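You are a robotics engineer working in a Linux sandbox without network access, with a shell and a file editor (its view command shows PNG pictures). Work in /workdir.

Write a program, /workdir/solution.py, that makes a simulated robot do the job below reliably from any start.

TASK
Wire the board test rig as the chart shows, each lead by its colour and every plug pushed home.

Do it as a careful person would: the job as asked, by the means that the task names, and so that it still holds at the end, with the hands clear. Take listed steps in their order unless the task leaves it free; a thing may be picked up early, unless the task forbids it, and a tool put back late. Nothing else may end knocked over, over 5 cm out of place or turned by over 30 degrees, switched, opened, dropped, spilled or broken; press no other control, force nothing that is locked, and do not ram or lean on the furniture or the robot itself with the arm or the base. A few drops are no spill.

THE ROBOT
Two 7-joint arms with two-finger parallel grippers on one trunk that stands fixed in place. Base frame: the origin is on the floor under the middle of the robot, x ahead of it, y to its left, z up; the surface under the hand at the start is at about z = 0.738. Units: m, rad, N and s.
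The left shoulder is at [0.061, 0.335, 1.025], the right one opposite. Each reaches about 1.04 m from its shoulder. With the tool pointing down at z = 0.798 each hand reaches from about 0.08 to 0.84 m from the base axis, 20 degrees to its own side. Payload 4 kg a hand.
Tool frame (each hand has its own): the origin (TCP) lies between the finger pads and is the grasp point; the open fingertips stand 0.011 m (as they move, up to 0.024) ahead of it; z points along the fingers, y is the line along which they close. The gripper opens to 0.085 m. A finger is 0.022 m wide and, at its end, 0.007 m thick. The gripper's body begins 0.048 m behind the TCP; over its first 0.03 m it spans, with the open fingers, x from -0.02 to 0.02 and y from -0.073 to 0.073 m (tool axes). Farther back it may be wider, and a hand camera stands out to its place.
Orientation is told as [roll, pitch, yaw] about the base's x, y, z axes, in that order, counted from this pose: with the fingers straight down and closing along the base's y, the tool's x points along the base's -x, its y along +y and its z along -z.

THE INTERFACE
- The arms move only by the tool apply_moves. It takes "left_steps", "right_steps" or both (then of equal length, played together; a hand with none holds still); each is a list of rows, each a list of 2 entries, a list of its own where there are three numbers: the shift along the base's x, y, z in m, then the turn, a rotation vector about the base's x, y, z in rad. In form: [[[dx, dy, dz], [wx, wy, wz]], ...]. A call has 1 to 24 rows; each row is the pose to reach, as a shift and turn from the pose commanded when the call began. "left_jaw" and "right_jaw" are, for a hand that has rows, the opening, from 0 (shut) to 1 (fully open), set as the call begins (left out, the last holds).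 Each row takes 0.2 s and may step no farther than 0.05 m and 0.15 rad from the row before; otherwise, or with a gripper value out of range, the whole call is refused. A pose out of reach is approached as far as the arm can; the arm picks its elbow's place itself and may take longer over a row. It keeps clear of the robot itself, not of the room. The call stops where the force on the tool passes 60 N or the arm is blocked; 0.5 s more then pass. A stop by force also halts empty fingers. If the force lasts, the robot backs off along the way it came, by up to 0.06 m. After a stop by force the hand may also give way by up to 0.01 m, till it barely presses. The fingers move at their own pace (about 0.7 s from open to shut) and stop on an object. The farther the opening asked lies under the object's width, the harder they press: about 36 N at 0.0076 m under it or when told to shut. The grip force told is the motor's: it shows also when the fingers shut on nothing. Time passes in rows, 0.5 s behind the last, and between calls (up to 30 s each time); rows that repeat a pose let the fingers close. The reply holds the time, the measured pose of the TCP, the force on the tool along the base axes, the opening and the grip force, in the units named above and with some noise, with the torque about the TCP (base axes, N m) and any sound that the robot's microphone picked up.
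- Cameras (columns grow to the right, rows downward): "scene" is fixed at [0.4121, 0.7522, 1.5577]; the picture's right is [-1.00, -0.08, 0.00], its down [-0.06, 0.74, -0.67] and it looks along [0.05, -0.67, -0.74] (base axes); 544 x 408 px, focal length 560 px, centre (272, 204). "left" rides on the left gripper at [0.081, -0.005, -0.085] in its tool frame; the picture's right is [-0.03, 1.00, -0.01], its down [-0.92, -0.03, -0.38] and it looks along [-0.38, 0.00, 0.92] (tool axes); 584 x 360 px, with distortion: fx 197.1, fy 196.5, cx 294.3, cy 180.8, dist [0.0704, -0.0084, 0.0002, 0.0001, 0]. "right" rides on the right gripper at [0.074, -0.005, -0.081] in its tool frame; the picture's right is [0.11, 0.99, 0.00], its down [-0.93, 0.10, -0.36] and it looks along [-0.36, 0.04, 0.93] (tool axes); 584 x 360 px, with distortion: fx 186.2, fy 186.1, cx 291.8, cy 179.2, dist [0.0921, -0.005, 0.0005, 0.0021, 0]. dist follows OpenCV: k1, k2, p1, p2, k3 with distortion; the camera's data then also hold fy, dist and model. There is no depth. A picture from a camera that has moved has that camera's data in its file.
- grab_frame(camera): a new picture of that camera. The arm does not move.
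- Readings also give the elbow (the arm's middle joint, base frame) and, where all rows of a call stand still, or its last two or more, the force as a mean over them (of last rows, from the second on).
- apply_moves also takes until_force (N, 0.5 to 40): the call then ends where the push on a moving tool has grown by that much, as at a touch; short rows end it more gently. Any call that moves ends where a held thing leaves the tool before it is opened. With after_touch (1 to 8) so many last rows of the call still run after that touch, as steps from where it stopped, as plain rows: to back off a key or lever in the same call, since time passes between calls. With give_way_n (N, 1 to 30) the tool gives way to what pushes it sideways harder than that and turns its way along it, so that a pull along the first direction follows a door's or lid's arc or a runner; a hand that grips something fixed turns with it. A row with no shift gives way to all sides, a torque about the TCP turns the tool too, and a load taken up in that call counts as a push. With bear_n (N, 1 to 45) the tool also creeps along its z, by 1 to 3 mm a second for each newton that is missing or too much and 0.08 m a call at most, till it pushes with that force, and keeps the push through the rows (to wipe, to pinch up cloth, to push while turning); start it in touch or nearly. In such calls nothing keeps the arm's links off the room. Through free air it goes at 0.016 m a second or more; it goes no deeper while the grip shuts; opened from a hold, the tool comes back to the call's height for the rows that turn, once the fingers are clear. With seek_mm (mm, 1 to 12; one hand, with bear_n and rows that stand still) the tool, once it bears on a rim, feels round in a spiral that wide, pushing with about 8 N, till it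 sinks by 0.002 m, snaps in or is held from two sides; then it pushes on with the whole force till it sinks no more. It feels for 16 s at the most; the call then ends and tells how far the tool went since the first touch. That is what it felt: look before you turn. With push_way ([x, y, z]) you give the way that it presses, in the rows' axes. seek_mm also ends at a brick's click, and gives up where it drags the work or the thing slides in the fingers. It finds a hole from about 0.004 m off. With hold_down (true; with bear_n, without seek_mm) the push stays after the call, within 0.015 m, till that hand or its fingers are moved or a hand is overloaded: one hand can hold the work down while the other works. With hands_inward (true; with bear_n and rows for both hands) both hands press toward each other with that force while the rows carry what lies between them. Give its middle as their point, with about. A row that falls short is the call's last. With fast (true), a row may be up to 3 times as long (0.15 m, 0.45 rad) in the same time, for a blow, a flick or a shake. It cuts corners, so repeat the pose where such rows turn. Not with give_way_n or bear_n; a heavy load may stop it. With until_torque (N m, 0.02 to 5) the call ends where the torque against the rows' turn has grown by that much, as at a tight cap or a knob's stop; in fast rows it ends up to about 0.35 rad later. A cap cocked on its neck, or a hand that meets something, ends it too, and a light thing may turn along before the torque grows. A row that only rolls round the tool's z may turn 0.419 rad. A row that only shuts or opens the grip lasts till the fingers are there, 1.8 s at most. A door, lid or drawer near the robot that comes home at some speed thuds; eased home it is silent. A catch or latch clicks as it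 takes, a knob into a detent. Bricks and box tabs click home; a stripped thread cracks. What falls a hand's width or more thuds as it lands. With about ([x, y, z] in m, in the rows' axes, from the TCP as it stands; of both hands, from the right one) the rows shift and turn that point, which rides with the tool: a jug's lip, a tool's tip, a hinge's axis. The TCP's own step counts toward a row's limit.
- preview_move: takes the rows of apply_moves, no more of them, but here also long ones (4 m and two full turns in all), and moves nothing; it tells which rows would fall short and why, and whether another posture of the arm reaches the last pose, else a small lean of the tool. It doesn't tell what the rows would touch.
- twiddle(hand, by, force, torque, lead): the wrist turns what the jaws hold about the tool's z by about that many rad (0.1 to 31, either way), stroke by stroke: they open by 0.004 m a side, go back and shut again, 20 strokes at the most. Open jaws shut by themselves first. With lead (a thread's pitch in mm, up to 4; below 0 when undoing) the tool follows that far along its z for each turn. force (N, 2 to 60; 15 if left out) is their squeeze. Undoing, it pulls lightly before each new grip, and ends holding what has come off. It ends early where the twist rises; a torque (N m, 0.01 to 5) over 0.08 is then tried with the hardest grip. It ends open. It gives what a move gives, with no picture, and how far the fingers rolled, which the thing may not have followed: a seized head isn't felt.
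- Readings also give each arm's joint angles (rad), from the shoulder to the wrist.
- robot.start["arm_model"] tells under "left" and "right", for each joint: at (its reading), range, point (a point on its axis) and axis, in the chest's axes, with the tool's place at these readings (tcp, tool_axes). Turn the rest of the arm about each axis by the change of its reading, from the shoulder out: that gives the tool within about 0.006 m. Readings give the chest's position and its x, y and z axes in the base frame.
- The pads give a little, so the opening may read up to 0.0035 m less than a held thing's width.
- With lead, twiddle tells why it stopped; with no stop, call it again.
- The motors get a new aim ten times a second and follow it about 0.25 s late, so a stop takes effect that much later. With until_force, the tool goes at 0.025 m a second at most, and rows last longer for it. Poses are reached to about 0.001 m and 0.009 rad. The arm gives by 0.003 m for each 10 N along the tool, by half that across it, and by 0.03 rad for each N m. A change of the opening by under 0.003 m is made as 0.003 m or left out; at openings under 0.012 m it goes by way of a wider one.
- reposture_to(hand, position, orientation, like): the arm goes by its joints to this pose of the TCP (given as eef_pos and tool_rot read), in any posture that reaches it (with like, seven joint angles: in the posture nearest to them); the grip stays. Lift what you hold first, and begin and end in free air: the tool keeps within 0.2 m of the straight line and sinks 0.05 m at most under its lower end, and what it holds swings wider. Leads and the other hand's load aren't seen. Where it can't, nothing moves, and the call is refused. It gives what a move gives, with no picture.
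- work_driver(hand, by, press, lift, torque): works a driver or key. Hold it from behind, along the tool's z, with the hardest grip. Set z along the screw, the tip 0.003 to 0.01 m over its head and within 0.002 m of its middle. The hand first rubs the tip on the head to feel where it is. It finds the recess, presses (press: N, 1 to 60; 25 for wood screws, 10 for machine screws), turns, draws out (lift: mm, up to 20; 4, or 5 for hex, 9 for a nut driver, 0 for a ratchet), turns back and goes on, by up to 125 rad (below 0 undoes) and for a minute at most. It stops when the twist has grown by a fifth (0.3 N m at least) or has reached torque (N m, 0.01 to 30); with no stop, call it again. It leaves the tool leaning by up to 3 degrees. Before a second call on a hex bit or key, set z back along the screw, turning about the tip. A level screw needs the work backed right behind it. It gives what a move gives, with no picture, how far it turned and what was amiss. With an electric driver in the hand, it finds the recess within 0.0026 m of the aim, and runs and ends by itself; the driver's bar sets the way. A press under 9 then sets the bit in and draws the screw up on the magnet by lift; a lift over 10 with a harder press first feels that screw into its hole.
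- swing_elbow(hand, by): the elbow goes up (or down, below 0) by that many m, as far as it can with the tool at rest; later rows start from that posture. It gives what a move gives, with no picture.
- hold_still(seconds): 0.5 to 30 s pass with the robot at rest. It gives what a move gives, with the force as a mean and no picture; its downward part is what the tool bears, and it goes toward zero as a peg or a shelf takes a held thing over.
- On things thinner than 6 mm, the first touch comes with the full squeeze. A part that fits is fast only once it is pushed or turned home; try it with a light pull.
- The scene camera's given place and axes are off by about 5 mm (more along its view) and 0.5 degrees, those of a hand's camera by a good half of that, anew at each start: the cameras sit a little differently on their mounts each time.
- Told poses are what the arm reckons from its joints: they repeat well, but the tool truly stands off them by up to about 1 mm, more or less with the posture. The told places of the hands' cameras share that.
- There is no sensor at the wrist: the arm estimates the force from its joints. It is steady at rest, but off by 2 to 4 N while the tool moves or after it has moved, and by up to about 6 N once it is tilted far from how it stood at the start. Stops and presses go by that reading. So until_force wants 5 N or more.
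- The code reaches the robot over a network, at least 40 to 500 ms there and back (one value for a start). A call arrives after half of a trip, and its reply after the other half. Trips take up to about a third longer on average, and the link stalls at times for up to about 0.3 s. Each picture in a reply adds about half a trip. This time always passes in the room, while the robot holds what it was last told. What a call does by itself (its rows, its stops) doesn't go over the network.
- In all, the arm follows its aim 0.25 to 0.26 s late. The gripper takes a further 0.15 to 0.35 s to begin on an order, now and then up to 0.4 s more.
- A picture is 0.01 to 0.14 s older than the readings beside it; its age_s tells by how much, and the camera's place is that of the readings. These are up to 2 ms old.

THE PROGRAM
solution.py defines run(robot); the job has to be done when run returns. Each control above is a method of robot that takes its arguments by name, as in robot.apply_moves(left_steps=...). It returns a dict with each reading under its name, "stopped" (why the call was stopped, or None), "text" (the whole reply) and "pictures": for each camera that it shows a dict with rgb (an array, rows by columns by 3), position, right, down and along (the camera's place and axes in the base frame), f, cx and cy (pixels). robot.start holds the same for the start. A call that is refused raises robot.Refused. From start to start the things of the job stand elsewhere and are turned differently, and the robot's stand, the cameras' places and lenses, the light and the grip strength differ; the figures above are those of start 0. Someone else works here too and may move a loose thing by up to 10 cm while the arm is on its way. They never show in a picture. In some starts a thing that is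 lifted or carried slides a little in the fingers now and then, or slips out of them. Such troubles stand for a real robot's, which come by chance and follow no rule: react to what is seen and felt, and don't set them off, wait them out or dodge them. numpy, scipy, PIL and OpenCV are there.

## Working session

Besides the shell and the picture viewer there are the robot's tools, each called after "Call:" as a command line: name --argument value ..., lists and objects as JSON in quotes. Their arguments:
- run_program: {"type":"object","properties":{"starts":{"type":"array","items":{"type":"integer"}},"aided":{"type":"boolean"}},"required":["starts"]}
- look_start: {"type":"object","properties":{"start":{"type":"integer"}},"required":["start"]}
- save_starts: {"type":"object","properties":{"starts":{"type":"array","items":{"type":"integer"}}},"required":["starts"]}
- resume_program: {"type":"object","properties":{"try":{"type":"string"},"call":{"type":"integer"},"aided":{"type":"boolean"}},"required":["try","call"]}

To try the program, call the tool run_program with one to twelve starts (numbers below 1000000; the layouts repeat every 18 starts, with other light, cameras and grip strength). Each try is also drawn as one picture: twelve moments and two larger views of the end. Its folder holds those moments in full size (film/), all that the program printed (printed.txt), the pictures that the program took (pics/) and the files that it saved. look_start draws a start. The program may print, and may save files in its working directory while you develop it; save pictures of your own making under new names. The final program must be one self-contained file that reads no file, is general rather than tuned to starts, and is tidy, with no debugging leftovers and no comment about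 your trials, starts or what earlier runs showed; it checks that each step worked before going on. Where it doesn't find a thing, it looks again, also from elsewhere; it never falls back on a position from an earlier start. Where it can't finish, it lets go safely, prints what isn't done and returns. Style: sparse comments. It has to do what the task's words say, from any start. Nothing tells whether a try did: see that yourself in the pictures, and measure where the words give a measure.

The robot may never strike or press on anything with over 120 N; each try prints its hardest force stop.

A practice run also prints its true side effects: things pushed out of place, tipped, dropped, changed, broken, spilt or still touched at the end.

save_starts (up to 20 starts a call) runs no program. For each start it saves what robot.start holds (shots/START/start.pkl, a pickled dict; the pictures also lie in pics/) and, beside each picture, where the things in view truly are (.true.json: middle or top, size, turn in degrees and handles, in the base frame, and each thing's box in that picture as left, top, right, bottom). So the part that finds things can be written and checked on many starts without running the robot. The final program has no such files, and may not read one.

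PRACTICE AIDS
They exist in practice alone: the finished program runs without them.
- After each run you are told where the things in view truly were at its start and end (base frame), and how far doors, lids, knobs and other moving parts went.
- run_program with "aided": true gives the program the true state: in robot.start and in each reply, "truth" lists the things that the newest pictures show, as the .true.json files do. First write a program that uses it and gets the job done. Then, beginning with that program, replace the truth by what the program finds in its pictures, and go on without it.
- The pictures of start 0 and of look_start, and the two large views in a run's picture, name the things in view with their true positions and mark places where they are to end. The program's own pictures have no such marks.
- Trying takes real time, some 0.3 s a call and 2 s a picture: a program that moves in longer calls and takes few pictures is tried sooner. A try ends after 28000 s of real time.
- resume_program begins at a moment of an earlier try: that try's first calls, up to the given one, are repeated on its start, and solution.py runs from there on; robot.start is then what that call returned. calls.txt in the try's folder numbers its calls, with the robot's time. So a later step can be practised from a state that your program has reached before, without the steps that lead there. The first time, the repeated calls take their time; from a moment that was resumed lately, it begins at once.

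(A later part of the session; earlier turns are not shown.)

Call:
run_program --starts '[36,45,47,52,44,53,43,50]'

```text
start 36: the program ran to its end; ended at 1460 s after 575 calls; force stops 0; side effects: none; picture: runs/027_start36/film.png
truly, at the start (base frame, m): grey test lead middle [0.74, 0.143, 0.74]; grey barrel plug middle [0.714, 0.243, 0.743], turned 8.0 degrees; grey barrel plug middle [0.756, 0.246, 0.743], turned -24.0 degrees; red test lead middle [0.442, 0.235, 0.74]; red banana plug middle [0.465, 0.342, 0.743], turned -21.0 degrees; red banana plug middle [0.503, 0.327, 0.743], turned 159.0 degrees; yellow test lead middle [0.542, 0.289, 0.74]; yellow banana plug middle [0.638, 0.359, 0.743], turned 102.0 degrees; yellow banana plug middle [0.631, 0.317, 0.742], turned -90.0 degrees; black test lead middle [0.407, -0.288, 0.74]; black banana plug middle [0.517, -0.289, 0.743], turned -104.0 degrees; black banana plug middle [0.506, -0.328, 0.743], turned 76.0 degrees; blue test lead middle [0.412, -0.465, 0.744]; blue banana plug middle [0.486, -0.409, 0.743], turned -60.0 degrees; blue banana plug middle [0.541, -0.472, 0.743], turned 140.0 degrees; green test lead middle [0.319, -0.481, 0.74]
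truly, at the end (base frame, m): grey test lead middle [0.609, 0.092, 0.811]; grey barrel plug middle [0.577, 0.036, 0.796], turned 166.0 degrees; grey barrel plug middle [0.591, 0.119, 0.796], turned -92.0 degrees; red test lead middle [0.552, -0.024, 0.816]; red banana plug middle [0.563, -0.109, 0.792], turned -2.0 degrees; red banana plug middle [0.573, -0.008, 0.792], turned -27.0 degrees; yellow test lead middle [0.517, -0.083, 0.805]; yellow banana plug middle [0.559, -0.151, 0.793], turned -47.0 degrees; yellow banana plug middle [0.489, -0.044, 0.792], turned 114.0 degrees; black test lead middle [0.539, -0.034, 0.817]; black banana plug middle [0.493, -0.001, 0.793], turned -78.0 degrees; black banana plug middle [0.569, -0.052, 0.793], turned 96.0 degrees; blue test lead middle [0.454, -0.102, 0.805]; blue banana plug middle [0.447, -0.04, 0.792], turned -111.0 degrees; blue banana plug middle [0.438, -0.139, 0.792], turned 71.0 degrees; green test lead middle [0.399, -0.052, 0.822]
495 green lead: no plug lies free. 
3 setbacks, 1460 s sim, 3505 s real

start 45: the program ran to its end; ended at 1802 s after 705 calls; force stops 0; side effects: rig red lead b is still touched; rig red lead is still touched; picture: runs/027_start45/film.png
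truly, at the start (base frame, m): grey test lead middle [0.679, 0.065, 0.738]; grey barrel plug middle [0.632, 0.163, 0.74], turned 28.0 degrees; grey barrel plug middle [0.695, 0.17, 0.74], turned 177.0 degrees; red test lead middle [0.449, 0.2, 0.738]; red banana plug middle [0.48, 0.273, 0.74], turned 157.0 degrees; red banana plug middle [0.444, 0.312, 0.74], turned -31.0 degrees; yellow test lead middle [0.531, 0.217, 0.738]; yellow banana plug middle [0.552, 0.336, 0.74], turned -40.0 degrees; yellow banana plug middle [0.595, 0.288, 0.74], turned -45.0 degrees; black test lead middle [0.381, -0.313, 0.739]; black banana plug middle [0.49, -0.32, 0.74], turned -103.0 degrees; black banana plug middle [0.481, -0.359, 0.74], turned 114.0 degrees; blue test lead middle [0.283, -0.336, 0.739]; blue banana plug middle [0.384, -0.367, 0.74], turned 110.0 degrees; blue banana plug middle [0.334, -0.453, 0.74], turned 40.0 degrees; green test lead middle [0.376, -0.362, 0.739]
truly, at the end (base frame, m): grey test lead middle [0.635, -0.02, 0.809]; grey barrel plug middle [0.566, -0.06, 0.794], turned 90.0 degrees; grey barrel plug middle [0.619, 0.006, 0.794], turned -142.0 degrees; red test lead middle [0.496, -0.273, 0.792]; red banana plug middle [0.489, -0.399, 0.74], turned 63.0 degrees; red banana plug middle [0.482, -0.178, 0.808], turned -40.0 degrees; yellow test lead middle [0.491, -0.156, 0.806]; yellow banana plug middle [0.459, -0.213, 0.79], turned -40.0 degrees; yellow banana plug middle [0.45, -0.086, 0.79], turned -29.0 degrees; black test lead middle [0.41, -0.255, 0.739]; black banana plug middle [0.497, -0.301, 0.74], turned -111.0 degrees; black banana plug middle [0.48, -0.339, 0.74], turned -142.0 degrees; blue test lead middle [0.366, -0.092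, 0.803]; blue banana plug middle [0.415, -0.063, 0.79], turned 10.0 degrees; blue banana plug middle [0.359, -0.144, 0.79], turned 140.0 degrees; green test lead middle [0.465, -0.089, 0.817]
SystemError: time 
13 setbacks, 1802 s sim, 4221 s real

start 47: the program ran to its end; ended at 1801 s after 780 calls; force stops 0; side effects: none; picture: runs/027_start47/film.png
truly, at the start (base frame, m): grey test lead middle [0.508, 0.271, 0.735]; grey barrel plug middle [0.532, 0.367, 0.737], turned -11.0 degrees; grey barrel plug middle [0.544, 0.372, 0.737], turned 169.0 degrees; red test lead middle [0.367, 0.253, 0.735]; red banana plug middle [0.361, 0.347, 0.737], turned -154.0 degrees; red banana plug middle [0.402, 0.339, 0.737], turned -69.0 degrees; yellow test lead middle [0.463, 0.286, 0.735]; yellow banana plug middle [0.434, 0.393, 0.737], turned 5.0 degrees; yellow banana plug middle [0.474, 0.396, 0.737], turned -176.0 degrees; black test lead middle [0.369, -0.231, 0.735]; black banana plug middle [0.482, -0.246, 0.737], turned -114.0 degrees; black banana plug middle [0.454, -0.288, 0.737], turned 83.0 degrees; blue test lead middle [0.329, -0.322, 0.734]; blue banana plug middle [0.427, -0.313, 0.737], turned -97.0 degrees; blue banana plug middle [0.445, -0.354, 0.737], turned 79.0 degrees; green test lead middle [0.347, -0.33, 0.738]
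truly, at the end (base frame, m): grey test lead middle [0.52, 0.077, 0.814]; grey barrel plug middle [0.499, 0.071, 0.79], turned -89.0 degrees; grey barrel plug middle [0.532, 0.148, 0.792], turned -89.0 degrees; red test lead middle [0.455, 0.338, 0.748]; red banana plug middle [0.358, 0.348, 0.738], turned 17.0 degrees; red banana plug middle [0.394, 0.4, 0.737], turned 43.0 degrees; yellow test lead middle [0.409, -0.033, 0.815]; yellow banana plug middle [0.395, 0.014, 0.787], turned 133.0 degrees; yellow banana plug middle [0.439, -0.106, 0.787], turned 29.0 degrees; black test lead middle [0.475, 0.024, 0.803]; black banana plug middle [0.471, -0.012, 0.787], turned 167.0 degrees; black banana plug middle [0.409, 0.055, 0.787], turned 180.0 degrees; blue test lead middle [0.349, -0.037, 0.802]; blue banana plug middle [0.355, 0.027, 0.787], turned -114.0 degrees; blue banana plug middle [0.323, -0.066, 0.787], turned 124.0 degrees; green test lead middle [0.321, -0.347, 0.736]
SystemError: time 
10 setbacks, 1801 s sim, 4684 s real

start 52: the program ran to its end; ended at 1801 s after 733 calls; force stops 0; side effects: none; picture: runs/027_start52/film.png
truly, at the start (base frame, m): grey test lead middle [0.62, 0.265, 0.749]; grey barrel plug middle [0.596, 0.37, 0.751], turned 5.0 degrees; grey barrel plug middle [0.635, 0.37, 0.751], turned -178.0 degrees; red test lead middle [0.374, 0.283, 0.749]; red banana plug middle [0.337, 0.386, 0.751], turned 11.0 degrees; red banana plug middle [0.377, 0.394, 0.751], turned -169.0 degrees; yellow test lead middle [0.461, 0.17, 0.748]; yellow banana plug middle [0.393, 0.257, 0.751], turned 25.0 degrees; yellow banana plug middle [0.429, 0.276, 0.751], turned -147.0 degrees; black test lead middle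 [0.548, -0.229, 0.749]; black banana plug middle [0.645, -0.177, 0.751], turned -76.0 degrees; black banana plug middle [0.654, -0.216, 0.751], turned 105.0 degrees; blue test lead middle [0.673, -0.344, 0.75]; blue banana plug middle [0.77, -0.285, 0.751], turned 140.0 degrees; blue banana plug middle [0.74, -0.281, 0.751], turned 133.0 degrees; green test lead middle [0.495, -0.375, 0.749]
truly, at the end (base frame, m): grey test lead middle [0.578, 0.305, 0.75]; grey barrel plug middle [0.554, 0.363, 0.752], turned -61.0 degrees; grey barrel plug middle [0.657, 0.416, 0.751], turned 160.0 degrees; red test lead middle [0.677, 0.033, 0.868]; red banana plug middle [0.603, 0.075, 0.801], turned 42.0 degrees; red banana plug middle [0.652, -0.013, 0.801], turned -26.0 degrees; yellow test lead middle [0.428, 0.208, 0.751]; yellow banana plug middle [0.383, 0.236, 0.751], turned -177.0 degrees; yellow banana plug middle [0.417, 0.293, 0.756], turned -31.0 degrees; black test lead middle [0.558, -0.004, 0.822]; black banana plug middle [0.533, 0.037, 0.801], turned 164.0 degrees; black banana plug middle [0.625, 0.037, 0.801], turned 60.0 degrees; blue test lead middle [0.543, -0.04, 0.822]; blue banana plug middle [0.566, -0.109, 0.801], turned 82.0 degrees; blue banana plug middle [0.518, -0.022, 0.801], turned -102.0 degrees; green test lead middle [0.537, -0.031, 0.813]
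SystemError: time 
13 setbacks, 1801 s sim, 4021 s real

start 44: the program ran to its end; ended at 1803 s after 753 calls; force stops 0; side effects: rig grey lead a is still touched; picture: runs/027_start44/film.png
truly, at the start (base frame, m): grey test lead middle [0.662, 0.046, 0.735]; grey barrel plug middle [0.627, 0.138, 0.737], turned -69.0 degrees; grey barrel plug middle [0.655, 0.138, 0.736], turned -131.0 degrees; red test lead middle [0.546, 0.182, 0.735]; red banana plug middle [0.499, 0.255, 0.736], turned 4.0 degrees; red banana plug middle [0.504, 0.295, 0.736], turned -163.0 degrees; yellow test lead middle [0.601, 0.245, 0.734]; yellow banana plug middle [0.55, 0.357, 0.736], turned 5.0 degrees; yellow banana plug middle [0.655, 0.347, 0.736], turned -175.0 degrees; black test lead middle [0.511, -0.357, 0.735]; black banana plug middle [0.608, -0.34, 0.736], turned 148.0 degrees; black banana plug middle [0.59, -0.388, 0.736], turned -156.0 degrees; blue test lead middle [0.455, -0.385, 0.736]; blue banana plug middle [0.521, -0.393, 0.737], turned 52.0 degrees; blue banana plug middle [0.572, -0.416, 0.737], turned 154.0 degrees; green test lead middle [0.48, -0.508, 0.734]
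truly, at the end (base frame, m): grey test lead middle [0.631, 0.107, 0.753]; grey barrel plug middle [0.612, 0.218, 0.814], turned -52.0 degrees; grey barrel plug middle [0.644, 0.16, 0.737], turned -170.0 degrees; red test lead middle [0.56, -0.451, 0.738]; yellow test lead middle [0.585, -0.188, 0.799]; yellow banana plug middle [0.599, -0.264, 0.786], turned -10.0 degrees; yellow banana plug middle [0.525, -0.161, 0.786], turned -58.0 degrees; black test lead middle [0.505, -0.334, 0.735]; black banana plug middle [0.602, -0.337, 0.737], turned 138.0 degrees; black banana plug middle [0.584, -0.383, 0.737], turned 27.0 degrees; blue test lead middle [0.502, -0.193, 0.818]; blue banana plug middle [0.477, -0.257, 0.786], turned -6.0 degrees; blue banana plug middle [0.483, -0.158, 0.786], turned -54.0 degrees; green test lead middle [0.452, -0.13, 0.811]; green banana plug middle [0.486, -0.114, 0.786], turned -90.0 degrees; green banana plug middle [0.48, -0.215, 0.786], turned 83.0 degrees
SystemError: time 
10 setbacks, 1803 s sim, 4518 s real

start 53: the program ran to its end; ended at 1606 s after 713 calls; force stops 0; side effects: none; picture: runs/027_start53/film.png
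truly, at the start (base frame, m): grey test lead middle [0.475, 0.371, 0.736]; grey barrel plug middle [0.487, 0.434, 0.737], turned 135.0 degrees; grey barrel plug middle [0.48, 0.49, 0.737], turned -28.0 degrees; red test lead middle [0.29, 0.317, 0.735]; red banana plug middle [0.304, 0.403, 0.737], turned -4.0 degrees; red banana plug middle [0.287, 0.439, 0.737], turned -9.0 degrees; yellow test lead middle [0.442, 0.25, 0.734]; yellow banana plug middle [0.404, 0.354, 0.737], turned 2.0 degrees; yellow banana plug middle [0.443, 0.361, 0.737], turned -81.0 degrees; black test lead middle [0.361, -0.193, 0.735]; black banana plug middle [0.448, -0.201, 0.737], turned -114.0 degrees; black banana plug middle [0.478, -0.231, 0.737], turned 72.0 degrees; blue test lead middle [0.38, -0.284, 0.735]; blue banana plug middle [0.486, -0.265, 0.737], turned -86.0 degrees; blue banana plug middle [0.489, -0.305, 0.737], turned 95.0 degrees; green test lead middle [0.259, -0.366, 0.735]
truly, at the end (base frame, m): grey test lead middle [0.485, 0.182, 0.81]; grey barrel plug middle [0.46, 0.149, 0.79], turned 142.0 degrees; grey barrel plug middle [0.457, 0.233, 0.79], turned -83.0 degrees; red test lead middle [0.509, 0.066, 0.82]; red banana plug middle [0.465, 0.105, 0.786], turned 37.0 degrees; red banana plug middle [0.477, 0.005, 0.786], turned -51.0 degrees; yellow test lead middle [0.442, -0.005, 0.855]; yellow banana plug middle [0.481, -0.037, 0.786], turned -3.0 degrees; yellow banana plug middle [0.391, 0.052, 0.786], turned 13.0 degrees; black test lead middle [0.401, 0.043, 0.826]; black banana plug middle [0.386, 0.096, 0.786], turned -5.0 degrees; black banana plug middle [0.47, 0.061, 0.786], turned 166.0 degrees; blue test lead middle [0.335, 0.003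, 0.789]; blue banana plug middle [0.349, 0.047, 0.786], turned 141.0 degrees; blue banana plug middle [0.36, -0.051, 0.786], turned -69.0 degrees; green test lead middle [0.373, 0.043, 0.808]
616 yellow lead: the lead is caught. 
6 setbacks, 1606 s sim, 4138 s real

start 43: the program ran to its end; ended at 1801 s after 779 calls; force stops 0; side effects: none; picture: runs/027_start43/film.png
truly, at the start (base frame, m): grey test lead middle [0.55, 0.32, 0.752]; grey barrel plug middle [0.548, 0.427, 0.755], turned -11.0 degrees; grey barrel plug middle [0.588, 0.42, 0.755], turned 172.0 degrees; red test lead middle [0.334, 0.319, 0.754]; red banana plug middle [0.283, 0.408, 0.755], turned 28.0 degrees; red banana plug middle [0.301, 0.413, 0.755], turned -52.0 degrees; yellow test lead middle [0.366, 0.359, 0.753]; yellow banana plug middle [0.344, 0.467, 0.755], turned 3.0 degrees; yellow banana plug middle [0.384, 0.468, 0.755], turned -178.0 degrees; black test lead middle [0.414, -0.172, 0.753]; black banana plug middle [0.517, -0.153, 0.755], turned -87.0 degrees; black banana plug middle [0.521, -0.193, 0.755], turned 96.0 degrees; blue test lead middle [0.306, -0.274, 0.751]; blue banana plug middle [0.406, -0.166, 0.755], turned 143.0 degrees; blue banana plug middle [0.393, -0.317, 0.755], turned 105.0 degrees; green test lead middle [0.459, -0.255, 0.753]
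truly, at the end (base frame, m): grey test lead middle [0.559, 0.222, 0.815]; grey barrel plug middle [0.529, 0.257, 0.809], turned 7.0 degrees; grey barrel plug middle [0.503, 0.176, 0.81], turned -9.0 degrees; red test lead middle [0.433, -0.052, 0.785]; red banana plug middle [0.468, 0.035, 0.805], turned -168.0 degrees; red banana plug middle [0.428, -0.224, 0.755], turned -2.0 degrees; yellow test lead middle [0.381, 0.389, 0.755]; yellow banana plug middle [0.324, 0.498, 0.755], turned 23.0 degrees; yellow banana plug middle [0.388, 0.468, 0.755], turned -180.0 degrees; black test lead middle [0.483, 0.149, 0.825]; black banana plug middle [0.414, 0.153, 0.805], turned -113.0 degrees; black banana plug middle [0.482, 0.091, 0.805], turned -75.0 degrees; blue test lead middle [0.377, 0.08, 0.819]; blue banana plug middle [0.339, 0.024, 0.805], turned -175.0 degrees; blue banana plug middle [0.363, 0.12, 0.805], turned 14.0 degrees; green test lead middle [0.358, 0.097, 0.832]
SystemError: time 
17 setbacks, 1801 s sim, 3976 s real

start 50: the program ran to its end; ended at 1801 s after 694 calls; force stops 0; side effects: rig grey lead b is still touched; rig grey lead is still touched; picture: runs/027_start50/film.png
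truly, at the start (base frame, m): grey test lead middle [0.591, 0.411, 0.738]; grey barrel plug middle [0.532, 0.512, 0.74], turned 27.0 degrees; grey barrel plug middle [0.59, 0.505, 0.74], turned -156.0 degrees; red test lead middle [0.384, 0.337, 0.738]; red banana plug middle [0.388, 0.451, 0.74], turned -3.0 degrees; red banana plug middle [0.404, 0.431, 0.74], turned -171.0 degrees; yellow test lead middle [0.389, 0.304, 0.739]; yellow banana plug middle [0.482, 0.402, 0.74], turned 129.0 degrees; yellow banana plug middle [0.456, 0.331, 0.74], turned 147.0 degrees; black test lead middle [0.535, -0.183, 0.737]; black banana plug middle [0.632, -0.153, 0.74], turned 115.0 degrees; black banana plug middle [0.644, -0.168, 0.74], turned 99.0 degrees; blue test lead middle [0.521, -0.141, 0.739]; blue banana plug middle [0.59, -0.235, 0.74], turned 55.0 degrees; blue banana plug middle [0.561, -0.23, 0.74], turned -148.0 degrees; green test lead middle [0.481, -0.334, 0.738]
truly, at the end (base frame, m): grey test lead middle [0.59, 0.227, 0.798]; grey barrel plug middle [0.542, 0.181, 0.798], turned 161.0 degrees; grey barrel plug middle [0.653, 0.217, 0.794], turned -48.0 degrees; red test lead middle [0.384, 0.337, 0.738]; red banana plug middle [0.387, 0.452, 0.74], turned -4.0 degrees; red banana plug middle [0.404, 0.431, 0.74], turned -171.0 degrees; yellow test lead middle [0.552, 0.005, 0.826]; black test lead middle [0.628, -0.117, 0.738]; black banana plug middle [0.529, -0.075, 0.74], turned -102.0 degrees; blue test lead middle [0.68, -0.189, 0.759]; blue banana plug middle [0.665, -0.197, 0.74], turned 22.0 degrees; green test lead middle [0.508, 0.039, 0.819]; green banana plug middle [0.509, 0.109, 0.79], turned 46.0 degrees; green banana plug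 middle [0.495, 0.009, 0.79], turned -35.0 degrees; white test lead middle [0.567, 0.179, 0.805]; white wide plug middle [0.549, 0.249, 0.793], turned -100.0 degrees
SystemError: time 
11 setbacks, 1801 s sim, 4811 s real
```

```bash
cd /workdir && wc -l src/*.py && python3 ev.py '027*' | head -150
```

```text
  116 src/a_geom.py
  206 src/b_rig.py
  123 src/b_room.py
   69 src/c_arm.py
  343 src/d_motion.py
  225 src/e_plugs.py
   93 src/f_survey.py
  383 src/g_hands.py
  246 src/h_job.py
 1804 total
027_start36: 193:caught*2 304:free_lead 322:redd/ Setback with the red lead: the lead is caught.@pull 339:free_lead 356:redd/noway@pull 364:rig[-2.8 -0.8] 1.0 494:take_cord 495:gren/NO1@take 

027_start43: 27:/ Looking again, as the rig's sockets don't show.@ 73:free_lead 91:grey/ Setback with the grey lead: the lead is caught.@pull 172:free_lead*2 246:rig[ 0.2 -1.8] 1.0 261:yelw/ Setback with the yellow lead: the lead is caught.@pull 308:unplug 313:pop 325:gren/ Setback with the green lead: its second plug had to be laid out anew.@leave_plug 339:unplug 344:pop 358:gren/ Setback with the green lead: its second plug had to be laid out anew.@leave_plug 415:rig[-4.7  2. ] 0.0 446:LEANT@hand_overBLOCKED@hand_over*2 448:blue/and): the arm was blocked; the commanded pose is now the measured one.@hand_over 449:LEANT@lay_asideBLOCKED@lay_aside 450:blue/and): the arm was blocked; the commanded pose is now the measured one.@lay_aside 451:LEANT@clear_hands*3 456:LEANT@clear_handsBLOCKED@clear_hands 456:blue/arm on something outside); the commanded pose is now the measured one.@clear_hands 457:LEANT@check_rigBLOCKED@check_rig 457:blue/arm on something outside); the commanded pose is now the measured one.@check_rig 458:LEANT@finish_leadBLOCKED@finish_lead 459:blue/and): the arm was blocked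; the commanded pose is now the measured one.@finish_lead 460:LEANT@clear_hands*5 472:unplug 477:pop 495:blue/ Setback with the blue lead: its second plug had to be laid out anew.@leave_plug 542:free_lead 564:yelw/ Setback with the yellow lead: the rig can't be gripped.@free_lead 581:free_lead 603:yelw/ Setback with the yellow lead: the rig can't be gripped.@free_lead 619:free_lead 641:yelw/ Setback with the yellow lead: the rig can't be gripped.@free_lead 718:redd/badhold@pick 730:take_cord 739:redd/NO1@pull 779:TRACEBACK 

027_start44: 41:free_lead 59:grey/ Setback with the grey lead: the lead is caught.@pull 67:rig[-4.1  2. ] 1.5 113:blue/NOSEAT@push_home 176:redd/NOSEAT@push_home*2 466:free_lead 486:grey/ Setback with the grey lead: the lead is caught.@pull 494:rig[-5.3  2.5] 1.0 602:redd/NOSEAT@push_home 628:free_lead 646:grey/ Setback with the grey lead: the lead is caught.@pull 654:rig[-4.2  1.7] 1.5 664:free_lead 682:grey/ Setback with the grey lead: the lead is caught.@pull 690:rig[-3.8  1. ] 1.0 700:free_lead 722:grey/ Setback with the grey lead: the rig can't be gripped.@free_lead 740:free_lead 753:TRACEBACK 

027_start45: 94:caught*4 102:pop 103:whie/ Setback with the white lead: a plug was heard coming out.@leave_plug 117:unplug 122:whie/badhold@unplug 136:unplug 141:whie/badhold@unplug 158:unplug 163:whie/badhold@unplug 177:unplug 182:whie/badhold@unplug 196:unplug 201:whie/badhold@unplug 215:unplug 220:whie/badhold@unplug 234:unplug 239:whie/badhold@unplug 256:free_lead 313:rig[-2.9  0.3] 1.0 374:redd/NOSEAT@push_home 426:unplug 431:pop 443:blue/ Setback with the blue lead: its second plug had to be laid out anew.@leave_plug 525:gren/NOSEAT@push_home 704:redd/NOSEAT@push_home 705:TRACEBACK 

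027_start47: 82:whie/NOSEAT@push_home*2 171:free_lead 189:yelw/ Setback with the yellow lead: the lead is caught.@pull 233:unplug 238:pop 250:whie/ Setback with the white lead: its second plug had to be laid out anew.@leave_plug 304:whie/NOSEAT@push_home 335:whie/badhold@hand_over 388:free_lead 406:grey/ Setback with the grey lead: the lead is caught.@pull 414:rig[-2.8  0.8] 1.0 424:free_lead 442:grey/ Setback with the grey lead: the lead is caught.@pull 460:free_lead*3 767:redd/noway@pull 775:rig[-4.9 -1.5] 1.0 780:TRACEBACK 

027_start50: 84:grey/NOSEAT@push_home 152:reach@leave_plug 247:unplug 252:pop 264:gren/ Setback with the green lead: its second plug had to be laid out anew.@leave_plug 282:gren/badhold@hand_over 283:thud 284:gren/DROP@lay_aside 298:unplug 303:pop 316:gren/ Setback with the green lead: its second plug had to be laid out anew.@leave_plug 372:rig[-8.  -6.4] 3.0 374:rigNone None 398:blue/NOSEAT@push_home 410:rig[8.7 5.2] -3.0 416:take_cord 426:blue/NO1@pull 456:thud 527:blue/NOSEAT@push_home 544:unplug 549:pop 553:rig[-9.8 -4.9] 3.5 555:rigNone None 581:blue/NOSEAT@push_home 594:rig[9.7 5.2] -3.5 604:thud 671:grey/NOSEAT@push_home 683:rig[-12.1  -9. ] -0.5 689:unplug 694:BLOCKED@unplug 694:TRACEBACK 

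027_start52: 44:whie/badhold@pull 62:free_lead 80:grey/ Setback with the grey lead: the lead is caught.@pull 88:rig[-2.4  0.7] 1.0 99:free_lead 117:grey/ Setback with the grey lead: the lead is caught.@pull 281:free_lead 299:grey/ Setback with the grey lead: the lead is caught.@pull 317:free_lead 335:grey/ Setback with the grey lead: the lead is caught.@pull 343:rig[-5.2 -1.4] 1.5 353:free_lead 372:grey/ Setback with the grey lead: the lead is caught.@pull 379:rig[-2.6  0.1] 1.0 390:free_lead 408:grey/ Setback with the grey lead: the lead is caught.@pull 415:rig[-2.8 -0.9] 1.0 425:free_lead 443:yelw/ Setback with the yellow lead: the lead is caught.@pull 451:rig[-2.6 -0.6] 1.0 461:free_lead 479:yelw/ Setback with the yellow lead: the lead is caught.@pull 497:free_lead 515:grey/ Setback with the grey lead: the lead is caught.@pull 523:rig[-3.4  0.3] 0.5 592:free_lead 610:grey/ Setback with the grey lead: the lead is caught.@pull 618:rig[-2.2 -1.3] 1.0 690:caught*3 709:free_lead 727:yelw/ Setback with the yellow lead: the lead is caught.@pull 733:TRACEBACK 

027_start53: 266:gren/NOSEAT@push_home 353:free_lead 370:yelw/noway@free_lead 508:free_lead 526:yelw/ Setback with the yellow lead: the lead is caught.@pull 533:rig[-2.8 -0.3] 1.0 544:yelw/badhold@pick 561:free_lead 579:yelw/ Setback with the yellow lead: the lead is caught.@pull 586:rig[-3.4  0.6] 1.0 598:free_lead 616:yelw/ Setback with the yellow lead: the lead is caught.@pull 623:rig[-3.4 -0.5] 1.0 633:free_lead 661:rig[-3.8 -0.7] 1.0 
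```

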